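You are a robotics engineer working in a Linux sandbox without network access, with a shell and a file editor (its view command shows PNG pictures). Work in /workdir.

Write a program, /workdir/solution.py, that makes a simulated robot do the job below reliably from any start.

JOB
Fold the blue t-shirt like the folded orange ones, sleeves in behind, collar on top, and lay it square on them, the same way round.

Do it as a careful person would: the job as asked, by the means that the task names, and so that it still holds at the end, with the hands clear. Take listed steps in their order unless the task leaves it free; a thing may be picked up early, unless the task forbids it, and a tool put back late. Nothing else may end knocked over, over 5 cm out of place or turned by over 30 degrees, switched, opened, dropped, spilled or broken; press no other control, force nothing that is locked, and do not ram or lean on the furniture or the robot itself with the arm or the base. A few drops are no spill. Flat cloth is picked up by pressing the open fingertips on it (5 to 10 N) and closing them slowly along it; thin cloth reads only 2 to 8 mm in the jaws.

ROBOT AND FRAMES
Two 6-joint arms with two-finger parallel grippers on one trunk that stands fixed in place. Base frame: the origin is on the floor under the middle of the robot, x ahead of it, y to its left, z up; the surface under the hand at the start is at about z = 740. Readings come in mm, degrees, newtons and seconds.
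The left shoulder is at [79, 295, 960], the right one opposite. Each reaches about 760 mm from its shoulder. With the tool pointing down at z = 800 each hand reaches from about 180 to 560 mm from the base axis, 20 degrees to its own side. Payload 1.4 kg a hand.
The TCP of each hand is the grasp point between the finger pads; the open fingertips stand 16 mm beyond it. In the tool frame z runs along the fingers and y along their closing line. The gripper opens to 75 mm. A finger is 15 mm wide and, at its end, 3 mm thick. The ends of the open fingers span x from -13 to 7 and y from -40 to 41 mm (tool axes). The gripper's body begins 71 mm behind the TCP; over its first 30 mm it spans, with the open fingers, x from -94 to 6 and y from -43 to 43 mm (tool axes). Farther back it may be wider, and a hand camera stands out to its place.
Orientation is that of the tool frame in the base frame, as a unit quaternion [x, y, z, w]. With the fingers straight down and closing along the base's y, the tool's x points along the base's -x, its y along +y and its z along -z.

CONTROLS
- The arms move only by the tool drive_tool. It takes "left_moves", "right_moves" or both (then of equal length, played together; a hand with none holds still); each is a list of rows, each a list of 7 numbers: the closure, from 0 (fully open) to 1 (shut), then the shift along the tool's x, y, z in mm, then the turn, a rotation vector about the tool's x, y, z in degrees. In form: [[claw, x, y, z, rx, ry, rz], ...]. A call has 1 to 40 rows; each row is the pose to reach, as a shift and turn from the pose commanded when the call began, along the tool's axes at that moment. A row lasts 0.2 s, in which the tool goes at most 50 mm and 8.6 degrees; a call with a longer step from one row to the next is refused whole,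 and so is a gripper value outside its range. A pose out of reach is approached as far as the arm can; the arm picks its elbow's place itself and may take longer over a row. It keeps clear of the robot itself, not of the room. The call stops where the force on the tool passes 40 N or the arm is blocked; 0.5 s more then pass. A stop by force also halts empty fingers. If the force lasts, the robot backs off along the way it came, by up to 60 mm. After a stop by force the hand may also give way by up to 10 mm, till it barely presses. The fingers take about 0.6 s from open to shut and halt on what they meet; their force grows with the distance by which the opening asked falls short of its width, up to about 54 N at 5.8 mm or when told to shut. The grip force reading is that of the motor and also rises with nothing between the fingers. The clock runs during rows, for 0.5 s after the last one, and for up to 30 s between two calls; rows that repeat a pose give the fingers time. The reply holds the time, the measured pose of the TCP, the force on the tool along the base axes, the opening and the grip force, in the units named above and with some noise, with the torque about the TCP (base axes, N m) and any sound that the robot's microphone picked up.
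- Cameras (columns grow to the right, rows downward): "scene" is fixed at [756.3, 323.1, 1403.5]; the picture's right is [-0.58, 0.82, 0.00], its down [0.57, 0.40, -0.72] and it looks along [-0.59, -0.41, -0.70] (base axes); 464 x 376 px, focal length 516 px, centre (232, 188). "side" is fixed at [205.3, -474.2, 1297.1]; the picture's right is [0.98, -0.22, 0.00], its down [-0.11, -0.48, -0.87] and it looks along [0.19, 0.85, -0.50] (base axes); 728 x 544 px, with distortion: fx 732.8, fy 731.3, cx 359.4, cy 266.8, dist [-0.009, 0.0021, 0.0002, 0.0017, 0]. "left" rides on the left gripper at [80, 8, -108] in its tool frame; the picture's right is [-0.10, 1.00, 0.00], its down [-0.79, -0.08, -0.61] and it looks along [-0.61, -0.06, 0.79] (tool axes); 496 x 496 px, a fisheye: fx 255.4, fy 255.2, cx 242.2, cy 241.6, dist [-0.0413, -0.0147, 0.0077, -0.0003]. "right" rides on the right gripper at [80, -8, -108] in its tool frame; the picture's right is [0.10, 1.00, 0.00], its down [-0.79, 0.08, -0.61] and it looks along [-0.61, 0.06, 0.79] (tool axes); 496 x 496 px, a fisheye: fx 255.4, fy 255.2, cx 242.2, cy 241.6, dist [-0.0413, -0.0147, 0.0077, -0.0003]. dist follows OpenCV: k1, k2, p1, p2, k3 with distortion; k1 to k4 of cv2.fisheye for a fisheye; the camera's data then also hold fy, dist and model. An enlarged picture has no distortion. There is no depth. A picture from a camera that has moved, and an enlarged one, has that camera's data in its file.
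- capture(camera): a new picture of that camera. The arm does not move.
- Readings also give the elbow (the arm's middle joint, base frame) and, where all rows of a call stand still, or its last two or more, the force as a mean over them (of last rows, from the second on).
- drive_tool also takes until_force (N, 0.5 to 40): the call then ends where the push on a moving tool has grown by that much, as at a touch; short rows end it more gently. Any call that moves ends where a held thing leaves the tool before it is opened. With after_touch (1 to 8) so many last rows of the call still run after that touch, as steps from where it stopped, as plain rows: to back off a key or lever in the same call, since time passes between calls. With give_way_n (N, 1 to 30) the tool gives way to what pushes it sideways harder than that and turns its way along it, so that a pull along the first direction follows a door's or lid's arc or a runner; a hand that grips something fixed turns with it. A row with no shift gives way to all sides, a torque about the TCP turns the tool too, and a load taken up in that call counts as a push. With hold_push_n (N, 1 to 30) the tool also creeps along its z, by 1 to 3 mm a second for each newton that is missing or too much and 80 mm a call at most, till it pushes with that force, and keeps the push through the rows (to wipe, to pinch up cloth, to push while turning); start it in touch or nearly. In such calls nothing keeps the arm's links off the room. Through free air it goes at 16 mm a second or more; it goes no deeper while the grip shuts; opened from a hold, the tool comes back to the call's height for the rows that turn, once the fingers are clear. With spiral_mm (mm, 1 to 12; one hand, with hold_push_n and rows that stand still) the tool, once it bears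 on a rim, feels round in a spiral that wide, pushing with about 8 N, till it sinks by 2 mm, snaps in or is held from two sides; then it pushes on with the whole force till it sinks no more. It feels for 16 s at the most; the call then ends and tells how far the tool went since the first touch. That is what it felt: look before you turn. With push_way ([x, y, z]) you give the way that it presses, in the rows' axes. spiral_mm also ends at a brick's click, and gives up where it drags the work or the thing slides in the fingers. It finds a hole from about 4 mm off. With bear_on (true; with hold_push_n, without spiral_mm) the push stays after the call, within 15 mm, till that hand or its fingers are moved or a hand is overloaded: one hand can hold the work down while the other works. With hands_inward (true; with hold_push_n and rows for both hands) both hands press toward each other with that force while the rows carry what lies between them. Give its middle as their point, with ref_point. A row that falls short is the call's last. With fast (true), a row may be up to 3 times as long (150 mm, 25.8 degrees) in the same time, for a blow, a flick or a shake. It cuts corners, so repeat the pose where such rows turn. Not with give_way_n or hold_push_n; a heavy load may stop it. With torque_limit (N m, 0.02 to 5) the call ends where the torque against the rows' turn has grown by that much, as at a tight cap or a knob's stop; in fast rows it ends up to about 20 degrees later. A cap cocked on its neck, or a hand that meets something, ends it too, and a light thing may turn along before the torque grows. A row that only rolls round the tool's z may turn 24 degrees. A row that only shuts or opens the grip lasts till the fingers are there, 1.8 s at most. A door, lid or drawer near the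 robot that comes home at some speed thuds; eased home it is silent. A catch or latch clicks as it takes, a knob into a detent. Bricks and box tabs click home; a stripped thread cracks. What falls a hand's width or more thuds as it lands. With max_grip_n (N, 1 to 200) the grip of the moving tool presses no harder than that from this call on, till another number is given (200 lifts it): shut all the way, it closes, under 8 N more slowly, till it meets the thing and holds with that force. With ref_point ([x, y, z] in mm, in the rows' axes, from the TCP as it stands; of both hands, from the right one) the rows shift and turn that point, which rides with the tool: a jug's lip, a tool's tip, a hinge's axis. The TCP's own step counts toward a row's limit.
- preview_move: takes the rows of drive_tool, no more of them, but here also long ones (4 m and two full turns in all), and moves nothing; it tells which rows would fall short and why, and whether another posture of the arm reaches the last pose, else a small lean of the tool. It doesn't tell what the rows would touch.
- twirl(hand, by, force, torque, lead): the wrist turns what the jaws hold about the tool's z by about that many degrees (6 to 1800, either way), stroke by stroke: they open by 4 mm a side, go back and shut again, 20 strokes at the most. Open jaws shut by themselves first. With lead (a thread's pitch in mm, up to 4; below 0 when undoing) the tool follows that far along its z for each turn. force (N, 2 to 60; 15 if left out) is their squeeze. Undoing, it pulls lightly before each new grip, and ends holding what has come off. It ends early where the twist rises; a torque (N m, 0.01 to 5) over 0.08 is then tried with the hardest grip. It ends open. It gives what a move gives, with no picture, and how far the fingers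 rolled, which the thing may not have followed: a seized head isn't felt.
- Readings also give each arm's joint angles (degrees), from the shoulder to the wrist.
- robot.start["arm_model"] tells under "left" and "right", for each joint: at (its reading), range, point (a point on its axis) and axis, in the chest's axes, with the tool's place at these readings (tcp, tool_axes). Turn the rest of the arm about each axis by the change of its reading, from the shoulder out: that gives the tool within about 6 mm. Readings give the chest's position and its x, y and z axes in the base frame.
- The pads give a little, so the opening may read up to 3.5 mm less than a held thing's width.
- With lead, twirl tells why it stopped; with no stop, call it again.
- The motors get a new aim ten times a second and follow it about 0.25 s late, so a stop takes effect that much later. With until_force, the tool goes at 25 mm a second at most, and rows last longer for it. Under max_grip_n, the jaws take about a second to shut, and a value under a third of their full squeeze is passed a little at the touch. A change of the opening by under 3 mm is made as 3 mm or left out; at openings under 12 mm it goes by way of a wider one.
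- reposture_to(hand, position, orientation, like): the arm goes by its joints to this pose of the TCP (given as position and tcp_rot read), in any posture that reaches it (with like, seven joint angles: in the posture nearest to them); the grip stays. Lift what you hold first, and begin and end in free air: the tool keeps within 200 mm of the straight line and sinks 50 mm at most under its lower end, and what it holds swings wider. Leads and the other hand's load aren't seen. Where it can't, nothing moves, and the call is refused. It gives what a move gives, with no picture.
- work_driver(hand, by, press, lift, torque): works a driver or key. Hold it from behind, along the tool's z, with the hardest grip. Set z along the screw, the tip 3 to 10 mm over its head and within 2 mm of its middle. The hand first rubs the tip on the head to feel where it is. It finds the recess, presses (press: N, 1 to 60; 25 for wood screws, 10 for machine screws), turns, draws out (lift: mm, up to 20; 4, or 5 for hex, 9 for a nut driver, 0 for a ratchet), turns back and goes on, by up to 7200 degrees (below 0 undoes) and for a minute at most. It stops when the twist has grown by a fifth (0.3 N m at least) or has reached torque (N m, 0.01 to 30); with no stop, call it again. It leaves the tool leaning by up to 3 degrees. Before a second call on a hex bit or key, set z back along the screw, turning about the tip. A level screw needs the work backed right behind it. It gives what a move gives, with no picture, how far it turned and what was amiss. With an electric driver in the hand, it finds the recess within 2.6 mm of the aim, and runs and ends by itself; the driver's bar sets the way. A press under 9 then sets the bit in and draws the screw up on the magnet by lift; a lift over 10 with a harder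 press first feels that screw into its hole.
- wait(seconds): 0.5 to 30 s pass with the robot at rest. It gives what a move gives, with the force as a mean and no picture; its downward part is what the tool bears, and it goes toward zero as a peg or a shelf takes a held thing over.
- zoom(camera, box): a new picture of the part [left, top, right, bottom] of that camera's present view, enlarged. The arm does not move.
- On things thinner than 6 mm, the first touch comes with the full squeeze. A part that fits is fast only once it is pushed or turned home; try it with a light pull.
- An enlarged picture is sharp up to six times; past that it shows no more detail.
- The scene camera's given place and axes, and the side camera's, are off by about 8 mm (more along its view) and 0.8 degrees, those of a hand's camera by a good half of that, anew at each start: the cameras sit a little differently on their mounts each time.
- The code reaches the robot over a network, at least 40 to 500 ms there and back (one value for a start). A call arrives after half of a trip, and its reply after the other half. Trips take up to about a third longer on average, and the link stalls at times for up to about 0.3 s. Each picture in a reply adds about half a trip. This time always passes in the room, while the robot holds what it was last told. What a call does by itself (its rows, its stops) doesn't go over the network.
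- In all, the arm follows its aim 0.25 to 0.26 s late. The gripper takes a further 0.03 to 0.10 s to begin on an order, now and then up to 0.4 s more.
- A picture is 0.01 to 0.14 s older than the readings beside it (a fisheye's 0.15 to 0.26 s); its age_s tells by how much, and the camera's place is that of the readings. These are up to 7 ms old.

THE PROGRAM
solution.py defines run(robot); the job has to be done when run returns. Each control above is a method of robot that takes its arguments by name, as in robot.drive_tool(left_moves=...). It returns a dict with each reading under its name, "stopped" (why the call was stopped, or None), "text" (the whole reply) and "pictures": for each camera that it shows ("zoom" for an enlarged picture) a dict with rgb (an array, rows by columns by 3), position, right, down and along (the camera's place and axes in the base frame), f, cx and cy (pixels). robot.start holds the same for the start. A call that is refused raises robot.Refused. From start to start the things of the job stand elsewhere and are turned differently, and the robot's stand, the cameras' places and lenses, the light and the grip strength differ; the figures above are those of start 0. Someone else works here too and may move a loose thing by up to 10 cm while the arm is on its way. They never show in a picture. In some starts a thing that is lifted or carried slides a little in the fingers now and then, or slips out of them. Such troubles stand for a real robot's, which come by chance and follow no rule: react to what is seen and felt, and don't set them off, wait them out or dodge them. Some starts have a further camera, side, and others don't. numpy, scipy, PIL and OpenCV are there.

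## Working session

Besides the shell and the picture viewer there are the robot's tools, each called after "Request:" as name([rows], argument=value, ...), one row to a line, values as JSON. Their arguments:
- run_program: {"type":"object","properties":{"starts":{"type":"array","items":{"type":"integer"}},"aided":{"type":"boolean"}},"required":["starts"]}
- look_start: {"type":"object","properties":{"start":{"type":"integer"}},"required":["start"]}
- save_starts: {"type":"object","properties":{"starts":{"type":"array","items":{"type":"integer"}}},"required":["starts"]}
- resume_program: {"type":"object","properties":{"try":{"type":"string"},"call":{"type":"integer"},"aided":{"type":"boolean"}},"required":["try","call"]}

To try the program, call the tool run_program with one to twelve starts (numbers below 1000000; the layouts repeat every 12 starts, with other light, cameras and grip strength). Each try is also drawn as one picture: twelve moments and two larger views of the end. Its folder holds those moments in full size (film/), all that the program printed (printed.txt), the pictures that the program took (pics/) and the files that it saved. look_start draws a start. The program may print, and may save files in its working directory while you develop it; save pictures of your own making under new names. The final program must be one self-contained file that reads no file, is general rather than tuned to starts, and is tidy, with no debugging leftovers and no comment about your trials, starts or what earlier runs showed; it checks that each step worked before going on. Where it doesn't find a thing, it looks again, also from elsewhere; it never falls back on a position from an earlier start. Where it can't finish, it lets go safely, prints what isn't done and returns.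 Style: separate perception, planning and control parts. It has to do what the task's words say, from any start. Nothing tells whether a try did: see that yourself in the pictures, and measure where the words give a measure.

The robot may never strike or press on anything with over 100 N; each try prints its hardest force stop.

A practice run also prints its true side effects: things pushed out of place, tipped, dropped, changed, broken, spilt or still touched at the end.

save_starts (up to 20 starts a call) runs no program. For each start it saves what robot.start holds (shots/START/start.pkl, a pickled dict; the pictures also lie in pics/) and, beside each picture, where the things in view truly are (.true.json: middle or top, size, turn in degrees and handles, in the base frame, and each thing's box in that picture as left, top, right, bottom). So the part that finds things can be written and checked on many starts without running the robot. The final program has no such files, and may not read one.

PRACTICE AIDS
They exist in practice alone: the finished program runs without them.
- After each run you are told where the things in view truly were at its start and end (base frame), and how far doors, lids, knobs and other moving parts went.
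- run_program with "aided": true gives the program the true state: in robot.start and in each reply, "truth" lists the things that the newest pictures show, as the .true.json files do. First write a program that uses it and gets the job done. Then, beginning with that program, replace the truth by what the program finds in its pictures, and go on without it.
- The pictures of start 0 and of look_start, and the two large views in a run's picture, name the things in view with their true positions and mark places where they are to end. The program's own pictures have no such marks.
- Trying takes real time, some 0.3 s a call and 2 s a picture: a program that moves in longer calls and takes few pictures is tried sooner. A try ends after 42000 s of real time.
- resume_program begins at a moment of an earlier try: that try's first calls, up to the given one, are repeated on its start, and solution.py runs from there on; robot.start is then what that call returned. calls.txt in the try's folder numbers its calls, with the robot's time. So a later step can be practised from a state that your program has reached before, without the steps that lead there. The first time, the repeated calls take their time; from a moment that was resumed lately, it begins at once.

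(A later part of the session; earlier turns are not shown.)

```bash
cd /workdir; cat src/c_tshirt.py; sed -n 1,135p src/b_vision.py
```

```text
# The shirt spread out, in its own axes: u runs across it, v from the hem to the collar.
HEM_CORNER, ARMPIT, CUFF, SLEEVE_TIP = (170.0, 0.0), (177.0, 278.0), (219.0, 286.0), (262.0, 368.0)
SHOULDER, COLLAR_SIDE, NAPE, PRINT = (186.0, 427.0), (55.0, 478.0), (18.0, 464.0), (0.0, 307.0)
HALF_SHIRT = np.array([HEM_CORNER, ARMPIT, CUFF, SLEEVE_TIP, SHOULDER, COLLAR_SIDE, NAPE])
SHIRT = np.vstack([HALF_SHIRT, HALF_SHIRT[::-1] * [-1, 1]])
PRINT_AREA = 6700.0
SHIRT_MIDDLE = np.array([0.0, 240.0])


def filled(grid, *polygons):
    image = np.zeros(grid.shape, np.uint8)
    for polygon in polygons:
        cv2.fillPoly(image, [np.round(grid.to_cells(polygon) * 16).astype(np.int32)], 1, shift=4)
    return image > 0


@dataclass
class Spread:
    """The shirt lying flat, its middle at `origin` and its collar toward `angle`."""
    origin: np.ndarray
    angle: float
    score: float = 0.0

    @property
    def up(self):
        return heading(self.angle)

    @property
    def across(self):
        return -left_of(self.up)

    def on_table(self, own):
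        return self.origin + (np.asarray(own, float) - SHIRT_MIDDLE) @ np.array([self.across, self.up])

    def own(self, points):
        return SHIRT_MIDDLE + (points - self.origin) @ np.array([self.across, self.up]).T


@dataclass
class Laid:
    """How the shirt was last laid down: the kind of hold, where it was let go, how thick it was there, which way it
    trails, and how many times running each of those ends has been held."""
    kind: str
    ends: np.ndarray
    thicknesses: np.ndarray
    trail: np.ndarray
    counts: tuple = (1, 1)

    @property
    def gap(self):
        return norm(self.ends[0] - self.ends[1])

    def depth(self, points):
        return (points - self.ends[0]) @ self.trail

    def times_held(self, points):
        return (norm(points[:, None] - self.ends) < 80) @ np.array(self.counts)


SHIRT_GRID = Grid((-600, -400), (600, 900), CELL)


def fit_spread(survey, laid):
    """The flat shirt that covers the cloth and shares the most of its outline. Where the cloth was held, its outline
    tells little; where it hung lowest, nothing can be turned in. The printed front may have slid sideways."""
    def trust(points):
        return np.clip(laid.depth(points) / 90, 0.3, 1) if laid else np.ones(points.shape[:-1])

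    shirt = Shape(SHIRT_GRID, filled(SHIRT_GRID, SHIRT))
    rim, outline = resample(SHIRT, 10.0), survey.outline[::3]
    field, stamp = Grid(survey.centre - 560, survey.centre + 560, 8.0), Grid((-340, -340), (348, 348), 8.0)
    distance = survey.shape.outside(field.points)
    near = (trust(field.points) * np.exp(-(distance / 12) ** 2)).astype(np.float32)
    edge = (abs(distance) < 4).astype(np.float32)
    guesses = []
    for angle in range(0, 360, 5):
        beyond = shirt.outside(Spread(np.zeros(2), angle).own(stamp.points))
        gain = cv2.matchTemplate(near, (abs(beyond) < 4).astype(np.float32), cv2.TM_CCORR)
        loss = cv2.matchTemplate(edge, np.clip(beyond / 20 - 0.5, 0, 1.5).astype(np.float32), cv2.TM_CCORR)
        _, score, _, cell = cv2.minMaxLoc(gain - loss)
        guesses.append(Spread(field.to_world(cell) + 340, angle, score))
    scores = np.array([guess.score for guess in guesses])
    peaks = [g for g, top in zip(guesses, ndimage.maximum_filter1d(scores, 5, mode="wrap")) if g.score == top]

    def misses(x, weights):
        spread = Spread(x[:2], x[2])
        return weights * survey.shape.outside(spread.on_table(rim)), np.maximum(shirt.outside(spread.own(outline)), 0)

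    fits = []
    for guess in sorted(peaks, key=lambda guess: -guess.score)[:10]:
        x = least_squares(lambda x: np.concatenate(misses(x, trust(guess.on_table(rim)) > 0.6)), np.r_[guess.origin, guess.angle],
                          loss="arctan", f_scale=9.0, x_scale=[4, 4, 1], max_nfev=20).x
        spread = Spread(x[:2], x[2])
        off_rim, uncovered = misses(x, 1.0)
        spread.score = (10.0 * trust(spread.on_table(rim)) @ np.exp(-(off_rim / 9) ** 2)
                        - 12.0 * np.clip(uncovered / 20 - 0.5, 0, 1.5).sum())
        if laid:
            spread.score -= 2.0 * max(laid.depth(spread.on_table(SHIRT)).max() - laid.depth(outline).max() - 45, 0)
        if survey.print_area > 2000:
            spread.score -= 6.0 * np.clip(norm((spread.own(survey.print_centre) - PRINT) * [0.55, 1]) - 25, 0, 80)
        fits.append(spread)
    return max(fits, key=lambda spread: spread.score)


def top_edge(u):
    return np.interp(abs(u), *np.array([NAPE, COLLAR_SIDE, SHOULDER, SLEEVE_TIP]).T)


class Lie:
    """How the shirt lies: the flat shirt that fits it best, and where the cloth falls short of that."""

    def __init__(self, survey, laid):
        self.survey, self.spread = survey, fit_spread(survey, laid)
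        self.trust = self.spread.score + np.interp(survey.area, [50e3, 110e3, 135e3], [-150, 0, 250])
        self.known = self.trust > 385

    def miss(self, own):
        """How far these points of the flat shirt lie outside the cloth."""
        points = self.spread.on_table(own)
        return self.survey.shape.outside(points) * self.survey.borne(points)

    def line(self, hem, top):
        """Where the line from u = `hem` on the hem to u = `top` on the top edge truly ends, and how far off."""
        ends = self.spread.on_table([(hem, 0.0), (top, top_edge(top))])
        way = unit(ends[1] - ends[0])
        found = ends[0] + self.survey.shape.stretch(ends[0], way)[:, None] * way
        return found, norm(found - ends)

    def hem_corner(self, side):
        """How far from the middle the cloth has its lowest corner on this side."""
        own = self.spread.own(self.survey.outline) * [side, 1]
        return own[np.argmax(own @ [1, -1.2]), 0]

    def wing(self, side):
        """The share of the sleeve and flank on this side that lies spread out."""
        wing = SHIRT_GRID.points[filled(SHIRT_GRID, SHIRT) & (side * SHIRT_GRID.points[..., 0] > 115)]
        return np.mean(self.miss(wing[::7]) < 5)

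    def panel_flaw(self, low, high):
        """By how much the hem or the top edge is out of place between u = `low` and u = `high`."""
        u = np.linspace(low, high, 25)
        return max(np.percentile(abs(self.miss(np.c_[u, v])), 90) for v in (0 * u, top_edge(u)))


def hem_doubt(survey, first, second):
    """How unlike the hem the outline is from one corner to the next: that is smooth and straight, of a known length,
    square at both ends and far from the print."""
    outline, length = np.roll(survey.outline, -first.index, 0), norm(second.tip - first.tip)
    count, way = (second.index - first.index) % len(outline), unit(second.tip - first.tip)
    if not 230 < length < 400 or count * OUTLINE_STEP > 1.35 * length:
        return np.inf
    bulge, steps = (outline[4:count - 3] - first.tip) @ left_of(way), np.arange(count - 7)
    flanks = outline[[-25, (count + 25) % len(outline)]] - [first.tip, second.tip]
    misses = [(length - 322) / (28 if length > 322 else 65), np.std(bulge - np.polyval(np.polyfit(steps, bulge, 2), steps)) / 3,
              max(bulge.max(), -bulge.min() - 8) / 22, *wrap(bearing(flanks) - bearing(way) - 90) / 23,
              max(80 - first.sharpness, 80 - second.sharpness, 0) / 35]
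    if survey.face_up:
        misses.append(((survey.print_centre - first.tip) @ left_of(way) - 290) / 100)
    return np.square(misses).sum()


def strip_flaw(survey, strip):
    """How far the shirt with both sides folded in is from being straight and even; one is as much as will do."""
    middles, across = [strip.point(share * strip.length, 0) for share in (-0.42, 0.0, 0.4)], left_of(strip.along)
    sides = np.array([middle + survey.shape.stretch(middle, across)[:, None] * across for middle in middles])
    misses = abs(norm(sides[:, 1] - sides[:, 0]) - [197, 183, 187]) * survey.borne(sides).all(1)
    return max(abs(strip.length - 467) / 38, *misses / [28, 16, 26],
               strip.outside(survey.outline).max() / 24, abs(strip.local(survey.print_centre)[1]) / 25)


def packet_flaw(survey, packet, pile):
    """Likewise for the folded shirt: its size against the pile's, what juts out or is missing, its print's place, creases."""
    size = np.ptp(survey.bounds(packet), axis=0)
    return max(*abs(size - [pile.length, pile.width]) / 24, packet.outside(survey.outline).max() / 15,
               (1 - survey.area / size.prod()) / 0.15, *abs(packet.local(survey.print_centre) - [-52, 0]) / 25,
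               survey.crease_area(packet.point(packet.length / 2, 0)) / 400)


def stack_flaw(survey, pile):
    """Likewise for how the folded shirt's edges lie to those of the pile."""
    return abs(survey.bounds(pile) - np.outer([-0.5, 0.5], [pile.length, pile.width])).max() / 22


# ======================================================================================
# Perception: cameras, colours and the calibration of the arms on the table's edges
# ======================================================================================

class Picture:
    """A picture of a hand's camera with its lens and the joint readings at which it was taken."""

    def __init__(self, hand, data, joints):
        self.hand, self.joints = hand, joints
        self.rgb = np.asarray(data["rgb"])
        self.centre = np.array([data["cx"], data["cy"]])
        self.focal = np.array([data["f"], data.get("fy", data["f"])])
        self.fisheye = np.asarray(data["dist"]) if data.get("model") == "fisheye" else None
        self.position = self.axes = None
        self.colour = cv2.GaussianBlur(self.rgb.astype(np.float32), (0, 0), 0.8) + 2.0
        logs = np.log(self.colour)
        self.red_green = logs[..., 0] - logs[..., 1]
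        self.green_blue = logs[..., 1] - logs[..., 2]
        self.brightness = self.colour.mean(2)

    def _stretch(self, angle):
        return 1 + sum(k * angle ** (2 * i + 2) for i, k in enumerate(self.fisheye))

    def camera_rays(self, pixels):
        xy = (np.asarray(pixels, float) + 0.5 - self.centre) / self.focal
        if self.fisheye is None:
            return unit(np.concatenate([xy, np.ones_like(xy[..., :1])], -1))
        radius = angle = norm(xy)[..., None]
        for _ in range(6):
            angle = radius / self._stretch(angle)
        return np.concatenate([unit(xy) * np.sin(angle), np.cos(angle)], -1)

    def rays(self, pixels):
        return self.camera_rays(pixels) @ self.axes.T

    def project(self, points):
        """Pixels of these points; far outside the picture for points behind the lens."""
        local = (np.asarray(points, float) - self.position) @ self.axes
        angle = np.minimum(np.arctan2(norm(local[..., :2]), local[..., 2]), 1.4)[..., None]
        radius = np.tan(angle) if self.fisheye is None else angle * self._stretch(angle)
        return unit(local[..., :2]) * radius * self.focal + self.centre - 0.5

    def on_plane(self, pixels, z):
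        rays = self.rays(pixels)
        reach = (z - self.position[2]) / np.minimum(rays[..., 2:], -1e-3)
        return (self.position + rays * reach)[..., :2]

    def box_around(self, points, margin=14):
        """The square part of the picture that shows these points."""
        pixels, size = self.project(points), min(self.rgb.shape[:2]) - 1
        low, high = pixels.min(0) - margin, pixels.max(0) + margin
        half = np.clip((high - low).max(), 90, size) / 2
        middle = np.clip((low + high) / 2, half, size - half)
        return [int(v) for v in (*(middle - half), *(middle + half))]

    def blue(self):
        return (self.red_green + self.green_blue < -0.42) & (self.red_green < -0.2)

    def orange(self):
        return (self.red_green > 0.3) & (self.green_blue < 0.7) & (self.brightness > 25)

    def yellow(self):
        return (self.green_blue > 0.75) & (self.red_green > -0.05) & (self.red_green < 0.45)

    def to_blurred_edge(self, mask):
        """The mask, widened to where its colour has half faded into that around it."""
        inside, around = shrink(mask, 3), grow(mask, 9) & ~grow(mask, 5)
        if not inside.any() or not around.any():
            return mask
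        tint = self.colour[..., 2] - self.colour[..., 0]
        own, other = np.median(tint[inside]), np.median(tint[around])
        return mask | (grow(hulls(mask), 4) & (abs(tint - own) < abs(tint - other)))

    def print_on(self, cloth):
        """The yellow and green print, where it borders on this cloth and lies within its bounds."""
        green = (self.red_green < -0.2) & (self.green_blue > 0.05) & (self.brightness > 35)
        labels, _ = ndimage.label(grow(shrink(self.yellow() | green, 1), 3))
        return np.isin(labels, labels[(labels > 0) & grow(shrink(cloth, 2), 9)]) & hulls(grow(shrink(cloth, 1), 3))

    def robot(self):
        grey = (abs(self.red_green) < 0.16) & (abs(self.green_blue) < 0.14)
        return (grey & (self.brightness < 105)) | (self.brightness < 16)

    def white(self):
        return (abs(self.red_green) < 0.1) & (abs(self.green_blue) < 0.09)

    def table(self):
        """The largest smooth patch of the table's colour."""
        beige = ((self.green_blue > 0.13) & (self.green_blue < 0.5) & (self.red_green > -0.08)
                 & (self.red_green < 0.22) & (self.brightness > 85))
        core = largest_patch(shrink(beige, 4))
        if core.sum() < 1500:
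            return np.zeros_like(core)
        logs = np.log(self.colour)
        slope = np.sqrt((cv2.Sobel(logs, -1, 1, 0) ** 2 + cv2.Sobel(logs, -1, 0, 1) ** 2).sum(2)) / 8
        alike = ((abs(self.red_green - np.median(self.red_green[core])) < 0.07)
                 & (abs(self.green_blue - np.median(self.green_blue[core])) < 0.11)
                 & (self.brightness > 0.6 * np.median(self.brightness[core])) & (slope < 0.035))
        return largest_patch(grow(shrink(alike, 2), 2))


def disc(radius):
    return cv2.getStructuringElement(cv2.MORPH_ELLIPSE, (2 * radius + 1, 2 * radius + 1))


def grow(mask, radius):
    return cv2.dilate(mask.astype(np.uint8), disc(radius)) > 0


def shrink(mask, radius):
    return cv2.erode(mask.astype(np.uint8), disc(radius)) > 0


def largest_patch(mask):
    count, labels, stats, _ = cv2.connectedComponentsWithStats(mask.astype(np.uint8), connectivity=4)
    if count < 2:
        return np.zeros(mask.shape, bool)
    return labels == 1 + np.argmax(stats[1:, cv2.CC_STAT_AREA])


def from_border(mask):
    """The patches of the mask that reach in from its border."""
    return ~ndimage.binary_fill_holes(~mask)


def hulls(mask):
    """The mask with each patch filled out to its convex hull."""
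    image = mask.astype(np.uint8)
    for contour in cv2.findContours(image.copy(), cv2.RETR_EXTERNAL, cv2.CHAIN_APPROX_SIMPLE)[0]:
        cv2.fillConvexPoly(image, cv2.convexHull(contour), 1)
    return image > 0
```

```bash
cd /workdir; cat dev/rot.py; cat dev/rp.py; cat dev/ed.py; cat dev/short.py; cat dev/seqs.py
```

```text
"planners of the rotated layouts from run 042"
from geo import *
def setup(n,call=0):
    f=[s for s in sorted(glob.glob(f'/workdir/runs/04[2-9]_start{n}/state_*'),key=lambda s:int(s.split('state_')[1].split('_')[0])) if int(s.split('state_')[1].split('_')[0])>=call][0]
    d=pickle.load(open(f,'rb'));sp=Space(d['calibration'],replace(d['pile'],length=244,width=220));return Planner(sp,d['pile_home']),d
def L(l): return f'{f0(l.span.middle)} {l.span.angle:.0f} T{l.travel:.0f} c{l.cost:.1f}'
def draw(m,l,c,hang=440):
    m.poly([l.span.place(x) for x in HANDS],c,3);m.poly([l.span.place(x,l.travel) for x in HANDS],c,1)
    m.poly([l.span.place(x,a*np.sign(l.travel)) for x,a in(('left',0),('left',.8*hang),('right',.8*hang),('right',0))],c,1)
"replay a spreading step offline: rp.py run_dir look_no"
import sys;sys.path.insert(0,'/workdir/dev')
from fake import *
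import trial,glob
from trial import *
sys.modules['trial'].said=lambda *a:print('  ',*a)
class Replay(Job):
    def __init__(s,run,look):
        f=glob.glob(f'/workdir/runs/{run}/look_{look:02d}*')[0];s.L=L=pickle.load(open(f,'rb'))
        st=[x for x in sorted(glob.glob(f'/workdir/runs/{run}/state_*')) if int(x.split('state_')[1][:3])<L['call']][-1];d=pickle.load(open(st,'rb'))
        s.fake=F=Fake(0);F.verbose=False;F.p=dict(zip(HANDS,d['aims']));F.start.update(F.reply());super().__init__(F)
        s.calibration=s.arms.calibration=s.space.calibration=d['calibration'];s.space.pile=d['pile'];s.arms.row=d['row'];s.pile_home=d.get('pile_home') or d['pile'];s.planner=Planner(s.space,s.pile_home);s.laid=L['laid'];s.whereabouts=d['whereabouts']
        if s.laid and (not hasattr(s.laid,'kind') or os.environ.get('KIND')): s.laid.kind=os.environ.get('KIND','outline')
    def look_at_shirt(s,heights=FLAT):
        with s.arms.route() as r: r.move({h:survey_pose(h,s.whereabouts) for h in HANDS},QUICK)
        return sol.Survey([fat(p) for p in s.L['pictures']],s.L['table'],Picture.blue,heights)
    def pinch(s,poses,*a): print('   pinch',*[f0(p) for p in poses.values()]);super().pinch(poses,*a)
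    def pull_taut(s,span,height): return span.gap+20
    def look_at_pile(s,p): pass
    def shove(s,t): print('   shove',t.pusher,rect(t.end));super().shove(t)
if __name__=='__main__':
    J=Replay(sys.argv[1],int(sys.argv[2]));t=time.time();print(getattr(J,(sys.argv[3:]or['spread'])[0])().__name__,round(time.time()-t),'s')
def sub(path, old, new, count=1):
    path='/workdir/src/'+path if '/' not in path else path
    s=open(path).read(); assert old in s, (path, old[:70]); open(path,'w').write(s.replace(old,new,count))
def cut(path, start, end, new):
    path='/workdir/src/'+path if '/' not in path else path
    s=open(path).read(); a=s.index(start); b=s.index(end,a) if end else len(s); open(path,'w').write(s[:a]+new+s[b:])
"one line per step: short.py run starts..."
import sys,re
for st in sys.argv[2:]:
    print('==',st);line=''
    for l in open(f'/workdir/runs/{sys.argv[1]}_start{st}/log.txt'):
        if not l.startswith('>> '): continue
        l=l[3:].strip();w=l.split()
        if w[0]=='STEP':
            if line: print(line)
            line=f'{w[3]} {w[1]}'
        elif w[0]=='LOOK' and 'blue' in w[1]: line+=f' #{w[1][:2]}'
        elif w[0]=='lie' and ' fit' not in line: line+=f' fit{w[2]}{"U" if w[-1]=="True" else "d"}'
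        elif w[0]=='HOLD': line+=f' {w[1][:4]} {w[2]} r{w[4]} g{w[6]} '+re.search(r'\] \S+ (-?\d+)',l).group(1)
        elif w[0]=='pinch': line+=' P'+'/'.join(re.findall(r'\], ([\d.]+)\)',l))
        elif w[0]=='taut': line+=f' ->{w[-1]}'
        elif w[0].endswith('_flaw'): line+=f' {w[0][:-5]} {w[1]} '+re.search(r'w (\[.*?\])',l).group(1).replace(', ',' ')+' '+l[l.index('out'):]
        elif w[0]=='PRINT': line+=' !'+' '.join(w[1:])[:70]
        elif w[0] in('tow','shove','DONE','TIMEOUT','FAILED','NO'): line+=' '+' '.join(w[:1 if w[0] in('tow','shove') else 6])
    print(line)
from holds import *
for run in sys.argv[1:]:
    for d in sorted(glob.glob(f'/workdir/runs/{run}_start*')):
        print(d[-2:],' '.join(f"{a['look'][:2]}:"+({'outline':'','hem':'h','seam':'=','fold':'#'}.get(a['kind'],a['kind'][0])+a.get('what','').replace('-','')*(a['kind'] in('outline','hem')))+f"/{a['taut']//10}" for a in rounds(d)))
```

```bash
cd /workdir/dev; export OMP_NUM_THREADS=1; python3 seqs.py 042; cat mont.py; sed -n 1,40p holds.py; grep -n "FORCE" ../src/*.py | head -20; sed -n 1,25p ../src/a_base.py
```

```text
20 02:H0S1/39 03:S1x/29 04:hH0H1/22 05:=/38 06:#/41
21 02:H0S1/16 03:H0S0/45 04:S0S1/49 05:hH0H1/28 06:=/39 07:#/0
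22 02:H0S1/38 03:S0S1/46 04:hH0H1/27 05:=/40 06:#/0 09:H0H1/19 10:H0S1/23 11:NS1/17 12:hH0x/21 13:=/42 14:=/41 15:#/45 16:#/0
24 02:H0S1/41 03:S0S1/51 04:hH0H1/31 05:=/38 08:=/40 10:Nx/29 11:H1x/38 12:H0S1/38 13:=/43 14:#/0 15:=/44 16:#/0 17:=/44 20:#/0 23:H0x/25 24:H0x/30 25:S0x/22 26:H0S0/36 27:S0x/41 28:H0S1/30 29:S0S1/46 30:hH0H1/29 31:=/40 34:=/42 35:#/0 38:H0x/25 39:H0H1/19 40:H0x/22 41:H0x/28 42:H1S0/31 43:S1x/34 44:H1x/35 45:H0S1/37 46:NS0/19
25 11:H0S1/39 12:S0S1/50 13:hH0H1/29 14:=/30 15:H0S1/25 16:H0S0/51 17:H1x/23 18:H1S0/35 19:H0S1/30 20:H1N/39 22:hH1x/30 23:=/40 26:#/0 35:H0H1/17 38:H1N/47 39:=/41 40:hH1x/30 41:=/30 42:hH0H1/24 43:=/36 46:#/43 47:=/44 48:#/0 49:=/45 50:#/43 54:xx/15 55:S0x/17 56:NS1/31 57:hH0H1/25 58:=/0 59:hH0H1/25 60:=/34 63:=/42 64:#/0
26 02:H0S1/35 03:NS0/33 04:H0N/39 05:H1S0/30 06:=/36 07:hH0H1/20 08:=/42 09:=/39 10:=/42 11:#/0
27 02:H0S1/39 03:S0x/19 04:H0x/39 05:hH0H1/24 06:H0S1/41 07:=/43 08:#/0 11:H0x/47 12:S1x/30 13:H1S1/49 14:hS0x/19 16:=/44 17:hH0H1/21 18:=/39 19:#/0
28 04:Nx/20 05:H0S0/26 06:NS0/26 07:hH0H1/26 08:=/39 09:hH1x/27 10:H0S1/33 11:=/31 12:=/45 13:#/0 14:H0x/46 15:=/44 18:#/0 19:=/41 22:#/0 23:=/41 26:#/0 35:H0H1/18 36:H0x/12 37:S0x/39 39:S0x/39 40:S0x/34 41:hH1S1/24 42:=/39 43:S1x/32 44:hH0H1/29 45:=/37 46:S0S1/27 47:hH0H1/24 48:=/32 49:H1S0/21 50:H0N/39 51:H0S1/37 52:H1N/47
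31 02:H0S1/16 03:H0S0/42 04:S0S1/50 05:hH0H1/28 06:=/32 07:=/40 08:#/0 09:#/0
36 03:hS1x/0 05:H0S0/36 06:NS1/25 07:H1S0/24 08:H0S1/22 09:H1S1/33 10:H1S0/29 11:H0x/19 12:H1x/18 13:S1x/38 14:S1x/30 15:hH0S0/39 16:=/37 17:H1x/51 18:H0S1/41 19:H1x/44 20:hNS0/22 21:=/45 22:hH0H1/22 23:=/0 24:H1S1/43 25:NS0/26 26:H0S0/42 27:Nx/29 28:H0S0/39 29:H1x/26 30:H1x/29 31:H0S1/28 32:=/40 33:hH0x/28 34:=/0 35:=/40 36:H0S1/35 37:=/44 38:#/0
37 24:H0S1/40 25:hH1S0/39 26:hH0H1/22 27:=/36 30:#/0 31:=/41 34:#/0 35:=/41 38:#/0 41:H1x/17 42:H0x/15 43:S0x/37 44:H1S0/38 45:H0S1/37 46:=/42 47:=/45 50:#/0 51:=/44 54:#/0 55:=/44 58:#/0 59:=/44 62:#/0 63:=/41 66:#/0 67:=/44 70:#/0 71:=/44 74:#/0 75:=/44 78:=/45 79:=/43 82:#/0 83:=/44 86:#/0 87:=/41 90:=/46 91:=/42 94:#/0 98:hH0x/19 99:hNS0/30 10:H1x/29 10:H0H1/31
40 03:Nx/19 04:H1S0/30 05:H0S1/25 06:S0x/37 07:NS1/29 08:hH0H1/0 09:hH0H1/26 10:=/34 11:H1x/27 12:H0S1/34 13:H1S0/35 14:=/43 15:=/42 16:=/41 17:=/43 18:#/44 19:#/45 20:#/44 22:#/0 23:=/43 26:#/0 27:=/44 30:#/0 31:=/43 34:#/0 57:hH0S0/33 59:S0x/36 60:H1S0/39 61:H0S0/48 62:S0S1/50 63:hH0H1/28 64:=/36
import sys,cv2,numpy as np,pickle
# mont.py out cols size files...
out,cols,size=sys.argv[1],int(sys.argv[2]),int(sys.argv[3]);ims=[]
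for f in sys.argv[4:]:
    im=pickle.load(open(f,'rb'))['pic']['rgb'][...,::-1].copy() if f.endswith('.pkl') else cv2.imread(f)
    k=size/max(im.shape[:2]);im=cv2.resize(im,None,fx=k,fy=k,interpolation=cv2.INTER_AREA if k<1 else cv2.INTER_CUBIC)
    ims.append(im)
H=max(i.shape[0] for i in ims);W=max(i.shape[1] for i in ims)
ims=[np.pad(i,((0,H-i.shape[0]),(0,W-i.shape[1]),(0,0))) for i in ims]
while len(ims)%cols: ims.append(np.zeros_like(ims[0]))
cv2.imwrite(out,np.vstack([np.hstack(ims[i:i+cols]) for i in range(0,len(ims),cols)]))
"classify holds by truth: holds.py run..."
import sys,re,glob,pickle,os,numpy as np
sys.path.insert(0,'/workdir/dev')
import trial
from trial import *
def rounds(d):
    C={};f=open(d+'/calls.pkl','rb')
    while True:
        try: n,name,kw,r=pickle.load(f)
        except Exception: break
        b=blue(r.get('truth'))
        if b and 'own_corners' in b: C[n]=b
    st=sorted(glob.glob(d+'/state_*'))
    if not st: return []
    cal=pickle.load(open(st[0],'rb'))['calibration'];out=[];n=0;cur=None
    for l in open(d+'/log.txt'):
        if l[0]=='#' and 'drive' in l: n=int(l.split()[0][1:])
        if l.startswith('>> LOOK') and 'blue' in l.split()[2]: look=l.split()[2];area=int(l.split()[4]);nl=n
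        if l.startswith('>> lie'): fit=int(l.split()[3])
        if l.startswith('>> HOLD'): cur=dict(d=d,look=look,area=area,fit=fit,kind=l.split()[2],taut=0);out.append(cur)
        if l.startswith('>> pinch') and cur and 'what' not in cur:
            P=np.array([eval(x)[:2] for x in re.findall(r"'[lr]', (\[.*?\])",l)]);b=C.get(nl)
            if not b: cur['what']='?';continue
            T=np.array([mine(cal,p) for p in b['own_corners']+[b['neck']]])[:,:2];D=norm(P[:,None]-T)
            cur['what']='-'.join(sorted(['H0','H1','S0','S1','N'][x.argmin()] if x.min()<55 else 'x' for x in D));cur['th']=re.findall(r'\], ([\d.]+)\)',l)
        if l.startswith('>> taut') and cur: cur['taut']=int(l.split()[-1])
    return out
if __name__=='__main__':
    for run in sys.argv[2:]:
        for d in sorted(glob.glob(f'/workdir/runs/{run}_start*')):
            R=rounds(d)
            for a,b in zip(R,R[1:]+[None]):
                if re.fullmatch(sys.argv[1],a.get('what','')): print(d[14:],a['look'][:2],a['kind'],a['what'],a['th'],a['taut'],'area',a['area']//1000,'->',b and (b['look'][:2],b['area']//1000,b['fit']))
../src/d_plan.py:17:PINCH_FORCE, FIRM_FORCE, DRAG_FORCE = 7.0, 9.5, 3.5
../src/d_plan.py:126:        (free, balls), (pressed, pressed_balls) = self.room(hand, poses), self.room(hand, poses, PINCH_FORCE)
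../src/d_plan.py:179:    return Reach(Space(calibration), hand, poses_for, 0.0 if height else PINCH_FORCE)
../src/e_legs.py:108:        route.jaws(poses, width, share * PINCH_FORCE)
../src/e_legs.py:126:        route.jaws(poses, width * (1 - step / 4), PINCH_FORCE + 0.5 * (step % 2))
../src/e_legs.py:135:        route.jaws(HANDS, 0.0, FIRM_FORCE)
../src/e_legs.py:136:        route.jaws(hands, share * WIDE, FIRM_FORCE)
../src/e_legs.py:242:    route.jaws([hand], OPENING, DRAG_FORCE)
"""Fold the blue t-shirt like the orange ones and lay it square on their pile."""
import contextlib
import functools
import itertools
from dataclasses import dataclass, replace

import cv2
import numpy as np
from scipy import ndimage, sparse
from scipy.optimize import least_squares
from scipy.sparse.linalg import spsolve
from scipy.spatial.transform import Rotation

# Lengths are in mm and angles in degrees, in the base frame, unless said otherwise.
HANDS = ("left", "right")
SIDE = {"left": 1.0, "right": -1.0}
OTHER = {"left": "right", "right": "left"}
TABLE_Z = 740.0


class Failure(Exception):
    """A step of the job could not be done."""


# ======================================================================================
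```

```bash
cd /workdir; cat src/d_plan.py
```

```text
# ======================================================================================
# Planning: where the arms can be, and routes for both of them
# ======================================================================================

SHELF_LOW, SHELF_HIGH = np.array([-200.0, -437.0, 600.0]), np.array([163.0, 437.0, 862.0])
MAST, MAST_RADIUS, UPPER_ARM_RADIUS = np.array([-40.0, 0.0]), 27.0, 48.0
# Balls that wrap an arm: the link that carries each, its place from that link's end, and its radius.
BALLS = np.array([[1, 0, 0, 0, 51], [1, 0, 0, -100, 48], [2, -200, 0, -8, 34], [2, -155, -10, -3, 32], [2, -101, -5, 4, 27],
                  [2, -51, -11, -1, 27], [2, 12, -10, -3, 42], [3, 2, 3, -7, 38], [3, 64, 5, -1, 42],
                  [4, -10, 42, -76, 20], [4, -10, -51, -68, 16], [4, -88, 35, -84, 12], [4, -88, -52, -78, 12],
                  [4, -40, 0, -121, 30], [4, 33, 0, -123, 12], [4, 83, 8, -130, 18],
                  [4, -2, 35, -15, 12], [4, -7, -34, -18, 14]], float)
ABOVE_FINGERS = slice(0, -2)
BERTH = BALLS[:, 4] + np.r_[27, 6, 8, 15, 8, 4, 3, np.zeros(8), 6, 0, 0]  # some need more room from the other arm
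PINCH_FORCE, FIRM_FORCE, DRAG_FORCE = 7.0, 9.5, 3.5


class Unreachable(Failure):
    """The arms cannot go where a plan wants them."""


def arm_balls(hand, q):
    points, axes = arm_chain(hand, q)
    links, places = BALLS[:, 0].astype(int), BALLS[:, 1:4] * [1, SIDE[hand], 1]
    return points[..., links, :] + (axes[..., links, :, :] @ places[..., None])[..., 0]


def body_gap(hand, balls):
    """How far an arm keeps from the shelf that carries it, from the mast and from its own upper arm."""
    shelf = norm(np.maximum(np.maximum(SHELF_LOW - balls, balls - SHELF_HIGH), 0))
    gaps = np.minimum(shelf, norm(balls[..., :2] - MAST) - MAST_RADIUS)
    out, way = balls - shoulder(hand), balls[..., :1, :] - shoulder(hand)
    share = np.clip((out * way).sum(-1) / (way * way).sum(-1), -0.4, 1)
    own = np.where(BALLS[:, 0] > 2, norm(out - share[..., None] * way) - UPPER_ARM_RADIUS, np.inf)
    return (np.minimum(gaps, own) - BALLS[:, 4]).min(-1)


def arms_gap(left, right):
    squares = ((left ** 2).sum(-1)[..., :, None] + (right ** 2).sum(-1)[..., None, :]
               - 2 * left @ np.swapaxes(right, -1, -2))
    return (np.sqrt(np.maximum(squares, 0)) - BERTH[:, None] - BERTH).min((-1, -2))


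def lean_share(height):
    """How much of a slope may go into leaning: none for a pinch, little near the table."""
    return np.clip(height / 120, 0.3, 1.0) if height else 0.0


def sloping(hand, points, yaws, slopes, share):
    """Poses whose fingers slope away from the shoulder."""
    off = np.radians(outward(hand, points) - yaws)
    tilts = slopes * (np.cos(off) if share else 1.0)
    return np.stack(np.broadcast_arrays(*np.moveaxis(points, -1, 0), yaws, tilts, share * slopes * np.sin(off)), -1)


@dataclass
class Stance:
    """Poses of a hand at one place, with what each costs and the balls round the arm as it touches and as it presses."""
    poses: np.ndarray
    costs: np.ndarray
    balls: np.ndarray


class Space:
    """Tells how much room the arms have: in their joints, from the robot, the table and the pile."""

    def __init__(self, calibration, pile=None):
        self.calibration, self.pile = calibration, pile
        self.caution = 0.0  # added to the room between the arms, after the robot has found it too little

    def room(self, hand, poses, push=0.0):
        """Margins of one arm, scaled so that 0 is just enough and 5 is ample, and the balls round it."""
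        joints = joints_for(hand, poses)
        readings = joints - self.calibration.errors[hand][:6]
        if push:
            joints = readings = readings + yielding(hand, joints, push)
        balls = arm_balls(hand, (joints + readings) / 2)
        below = balls[..., 2] - TABLE_Z + 8 * push
        if self.pile:
            below = np.minimum(below, np.maximum(below - PILE_HEIGHT, self.pile.outside(balls)))
        gaps = [(body_gap(hand, arm_balls(hand, readings)) - 4) / 2,
                ((below - BALLS[:, 4])[..., ABOVE_FINGERS].min(-1) - 4) / 2]
        return np.concatenate([joint_margins(readings) - 2, np.stack(gaps, -1)], -1), balls

    def margins(self, poses):
        """All margins for poses of both hands, which stand side by side in the last axis but one."""
        (left, left_balls), (right, right_balls) = (self.room(hand, poses[..., i, :]) for i, hand in enumerate(HANDS))
        return np.concatenate([left, right, (arms_gap(left_balls, right_balls)[..., None] - 6) / 4], -1)

    def ground(self, place):
        return PILE_HEIGHT if self.pile and self.pile.outside(place) < 5 else 0.0

    def settle(self, hand, place, height, yaw):
        """The pose at this place and yaw that slopes just enough to leave the arm room."""
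        slopes = np.arange(0.0, 86.0, 5.0)
        poses = sloping(hand, at_height(place, height), natural_yaw(hand, place, yaw), slopes, lean_share(height))
        return poses[np.argmax(np.minimum(self.room(hand, poses)[0].min(-1), 9) - slopes / 30)]

    def settle_both(self, places, height, yaws, wished_tilts):
        """Likewise for two hands so near that they could meet. A change of tilt wrings the cloth, and worse if the
        fingers turn away from the other hand; a lean only bends it."""
        tilts, leans = (a.ravel() for a in np.meshgrid(np.arange(-50.0, 81, 5), lean_share(height) * np.arange(-70.0, 71, 7)))
        stances = []
        for hand, place, other, yaw, wish in zip(HANDS, places, places[::-1], yaws, wished_tilts):
            poses = np.stack(np.broadcast_arrays(*at_height(place, height), yaw, tilts, leans), -1)
            margins, balls = self.room(hand, poses)
            inward = (tilts - wish) * np.sign(heading(yaw) @ (other - place))
            costs = (np.maximum(inward / 30, -inward / 15) ** 2 + (leans / 70) ** 2
                     + (np.maximum(7 - margins.min(-1), 0) / 3) ** 2 + np.maximum(2 - margins.min(-1), 0) ** 2)
            best = np.argsort(costs)[:130]
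            stances.append(Stance(poses[best], costs[best], balls[best]))
        left, right = stances
        costs = left.costs[:, None] + right.costs + (np.maximum(36 - arms_gap(left.balls[:, None], right.balls), 0) / 14) ** 2
        i, j = np.unravel_index(costs.argmin(), costs.shape)
        return {"left": left.poses[i], "right": right.poses[j]}

    def stance(self, hand, place, closing, play, wish=None, slide=(0.0, 0.0), tilt=0.0):
        """The ways to pinch at `place`, closing within `play` of `closing`; those near the yaw `wish` and `tilt` cost less."""
        turns = np.arange(-play, play + 1, 10.0 if play > 15 else 5.0)
        senses, turns, tilts = (a.ravel() for a in np.meshgrid([-90, 90], turns, np.arange(-15 if tilt else 0, 46, 5.0)))
        ground = self.ground(place)
        poses = sloping(hand, at_height(place, ground), natural_yaw(hand, place, closing + senses + turns), 0, 0)
        poses[:, TILT] = tilts
        (free, balls), (pressed, pressed_balls) = self.room(hand, poses), self.room(hand, poses, PINCH_FORCE)
        fingertips = place + np.multiply.outer([0.5, -0.5], OPENING * heading(poses[:, YAW] + 90))
        least = np.minimum(np.minimum(free, pressed).min(-1), -self.calibration.table.outside(fingertips).max(0) / 2)
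        if any(slide):
            least = np.minimum(least, self.room(hand, poses - np.r_[slide, 0, 0, 0, 0])[0].min(-1))
        if self.pile and not ground:
            least = np.minimum(least, (self.pile.outside(balls[:, -2:]).min(-1) - 14) / 2)
        costs = abs(tilts - tilt) / 45 + (turns / (play + 10)) ** 2 + np.maximum(6 - least, 0) / 4
        if wish is not None:
            costs += np.clip(abs(wrap(poses[:, YAW] - wish)) - play, 0, 70) / 40
        good = np.nonzero(least > 1.5)[0]
        good = good[np.argsort(costs[good])[:140]]
        return Stance(poses[good], costs[good], np.stack([balls[good], pressed_balls[good]], 1))

    def together(self, places, closings, play, wishes=(None, None), slide=(0.0, 0.0), tilts=(0.0, 0.0)):
        """The cost and the poses of the best way for both hands to pinch at once; no poses if there is none."""
        left, right = (self.stance(*asked, play, wish, slide, tilt)
                       for *asked, wish, tilt in zip(HANDS, places, closings, wishes, tilts))
        gaps = arms_gap(left.balls[:, None], right.balls).min(-1)
        costs = np.where(gaps > 13 + self.caution, left.costs[:, None] + right.costs + np.maximum(25 - gaps, 0) / 12, np.inf)
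        if not np.isfinite(costs).any():
            return np.inf, None
        i, j = np.unravel_index(costs.argmin(), costs.shape)
        return costs[i, j], {"left": left.poses[i], "right": right.poses[j]}


class Reach:
    """A table of the room that an arm has, by place and direction, in the best of some poses."""

    GRID, STEP = Grid((-210, -1020), (840, 1050), 30.0), 15.0

    def __init__(self, space, hand, poses_for, push=0.0):
        ways = np.arange(0.0, 360.0 + self.STEP, self.STEP)
        near = abs(norm(self.GRID.points - shoulder(hand)[:2]) - 480) < 350
        self.table = np.full((*self.GRID.shape, len(ways)), -30.0)
        for poses in poses_for(self.GRID.points[near][:, None], ways):
            self.table[near] = np.maximum(self.table[near], space.room(hand, poses, push)[0].min(-1))

    def cost(self, places, *ways):
        """Nothing where the arm has ample room in one of these directions, and much where it has none."""
        cells = np.moveaxis(self.GRID.to_cells(np.atleast_2d(places)), -1, 0)[::-1]
        margin = np.max([ndimage.map_coordinates(self.table, np.broadcast_arrays(*cells, way % 360 / self.STEP),
                                                 order=1, mode="nearest") for way in ways], 0)
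        return np.maximum(6 - margin, 0) / 5 + 1.5 * np.clip(2.5 - margin, 0, 12)


@functools.lru_cache(None)
def holding_reach(calibration, hand, height):
    """The reach, by yaw, of a hand that holds cloth at this height or pinches it on the table."""
    def poses_for(places, yaws):
        for slope in (0.0, 15.0, 30.0, 45.0, 60.0) if height < 100 else (40.0, 60.0, 80.0):
            yield sloping(hand, at_height(places, height), yaws, slope, lean_share(height))

    return Reach(Space(calibration), hand, poses_for, 0.0 if height else PINCH_FORCE)


ROW_SECONDS = 0.2
TURN_SPEED, LADEN_TURN_SPEED = 100.0, 60.0  # degrees per second; the soft wrists trail in quick turns
CLOSE_GAP = 170.0  # hands nearer to each other than this would wring cloth out of the jaws in quick turns


def lifted(pose, by):
    return pose + [0, 0, by, 0, 0, 0]


def placed(pose, place, height):
    return np.r_[at_height(place, height), pose[3:]]


@dataclass
class Row:
    """Both hands' poses, openings and downward pushes at the end of one row of the drive."""
    poses: np.ndarray
    widths: np.ndarray
    pushes: np.ndarray


class Route:
    """A path of both hands, put together leg by leg; `rows` bends it to where the arms can be."""

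    def __init__(self, space, start):
        self.space = space
        self.wish, self.slack, self.legs = [start.poses], [np.zeros((2, 6))], []
        self.widths, self.pushes = start.widths.copy(), np.zeros(2)

    def end(self, hand):
        return self.wish[-1][HANDS.index(hand)]

    @property
    def gap(self):
        return norm(self.end("left")[:3] - self.end("right")[:3])

    def jaws(self, hands, width, push=0.0):
        """The opening and the push for the legs that follow."""
        for hand in hands:
            self.widths[HANDS.index(hand)], self.pushes[HANDS.index(hand)] = width, push

    def move(self, goals, speed=300.0, exact=False):
        """Straight to `goals`, in one row at least; the turn of the tools may give unless `exact`."""
        start = self.wish[-1]
        goal = np.array([goals.get(hand, self.end(hand)) for hand in HANDS])
        count = int(max(norm(goal[:, :3] - start[:, :3]).max() / 40, abs(goal - start)[:, 3:].max() / 12)) + 1
        for poses in np.linspace(start, goal, count + 1)[1:]:
            self.wish.append(poses)
            self.slack.append(np.array([self._slack(pose, width, push > 0 or (exact and hand in goals))
                                        for hand, pose, width, push in zip(HANDS, poses, self.widths, self.pushes)]))
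        self.legs.append((len(self.wish) - 1 - count, len(self.wish), speed, self.widths.copy(), self.pushes.copy()))

    def swing(self, goals, speed):
        """To `goals` in arcs round the shoulders."""
        halfway = {hand: (self.end(hand) + goal) / 2 for hand, goal in goals.items()}
        for hand, goal in goals.items():
            outs = np.array([self.end(hand)[:2], goal[:2]]) - shoulder(hand)[:2]
            halfway[hand][:2] = shoulder(hand)[:2] + norm(outs).mean() * unit(unit(outs).sum(0))
        self.move(halfway, speed)
        self.move(goals, speed)

    def shift(self, hands, by, speed=300.0, exact=False):
        self.move({hand: self.end(hand) + np.r_[by, 0, 0, 0] for hand in hands}, speed, exact)

    def pause(self, rows):
        for _ in range(rows):
            self.legs.append((len(self.wish) - 1, len(self.wish), 1.0, self.widths.copy(), self.pushes.copy()))

    @staticmethod
    def _slack(pose, width, exact):
        """How far a pose may stray: a hand that holds cloth keeps its place, a low one its level."""
        if exact:
            return np.zeros(6)
        aloft = np.clip((pose[2] - TABLE_Z - 20) / 120, 0, 1)
        shift = 30.0 * max(aloft - 0.6, 0) / 0.4 if width > 0 else 0.0
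        return np.array([shift, shift, shift / 2, 6 + 9 * aloft, 8 + 14 * aloft, 0.5 + 20 * aloft])

    def _bend(self):
        """The poses nearest to the wished ones that leave the arms room, changing smoothly."""
        wish, slack = np.array(self.wish), np.array(self.slack)
        count = len(wish)
        steps = sparse.kron(sparse.diags([1.0, -1.0], [0, 1], (count - 1, count)), sparse.eye(12))
        steps = steps @ sparse.diags((slack / [8, 8, 8, 5, 5, 5]).ravel())
        keep = sparse.eye(12 * count) + steps.T @ steps
        probes = np.r_[np.zeros((1, 12)), 0.01 * np.eye(12)].reshape(13, 1, 2, 6)
        x, best = np.zeros_like(wish), (-np.inf, wish)
        for attempt in range(24):
            margins = self.space.margins(wish + slack * (x + probes))
            least = margins[0][slack.any((1, 2))].min(initial=9.0)
            best = max(best, (least, wish + slack * x), key=lambda found: found[0])
            if least > 3.5 or (attempt > 9 and best[0] > 1.5):
                break
            wants = 1.5 * np.logaddexp(0, 5 - margins)
            slopes = np.moveaxis(wants[1:] - wants[0], 0, -1) / 0.01
            blocks = np.swapaxes(slopes, 1, 2) @ slopes
            curvature = keep + sparse.bsr_matrix((blocks, np.arange(count), np.arange(count + 1)))
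            step = spsolve(curvature.tocsc(), keep @ x.ravel() + (slopes * wants[0][..., None]).sum(1).ravel())
            x -= np.clip(step.reshape(x.shape), -0.8, 0.8) * (1.0 if attempt < 6 else 0.5)
        return best

    def possible(self):
        return self._bend()[0] > 0.5

    def rows(self):
        least, poses = self._bend()
        if least < -1.5:
            raise Unreachable("the arms have no room for this move")
        rows = []
        for first, end, speed, widths, pushes in self.legs:
            leg = poses[first:end]
            steps = np.diff(leg, axis=0)
            turn_speed = TURN_SPEED if widths.any() or norm(leg[0, 0, :3] - leg[0, 1, :3]) > CLOSE_GAP else LADEN_TURN_SPEED
            seconds = np.maximum(norm(steps[..., :3]) / speed, norm(steps[..., 3:]) / turn_speed).max(-1, initial=1e-6)
            clock = np.r_[0.0, np.cumsum(seconds)]
            for moment in np.linspace(0, clock[-1], int(clock[-1] / ROW_SECONDS) + 2)[1:]:
                pose = [np.interp(moment, clock, track) for track in leg.reshape(-1, 12).T]
                rows.append(Row(np.reshape(pose, (2, 6)), widths, pushes))
        return rows
```

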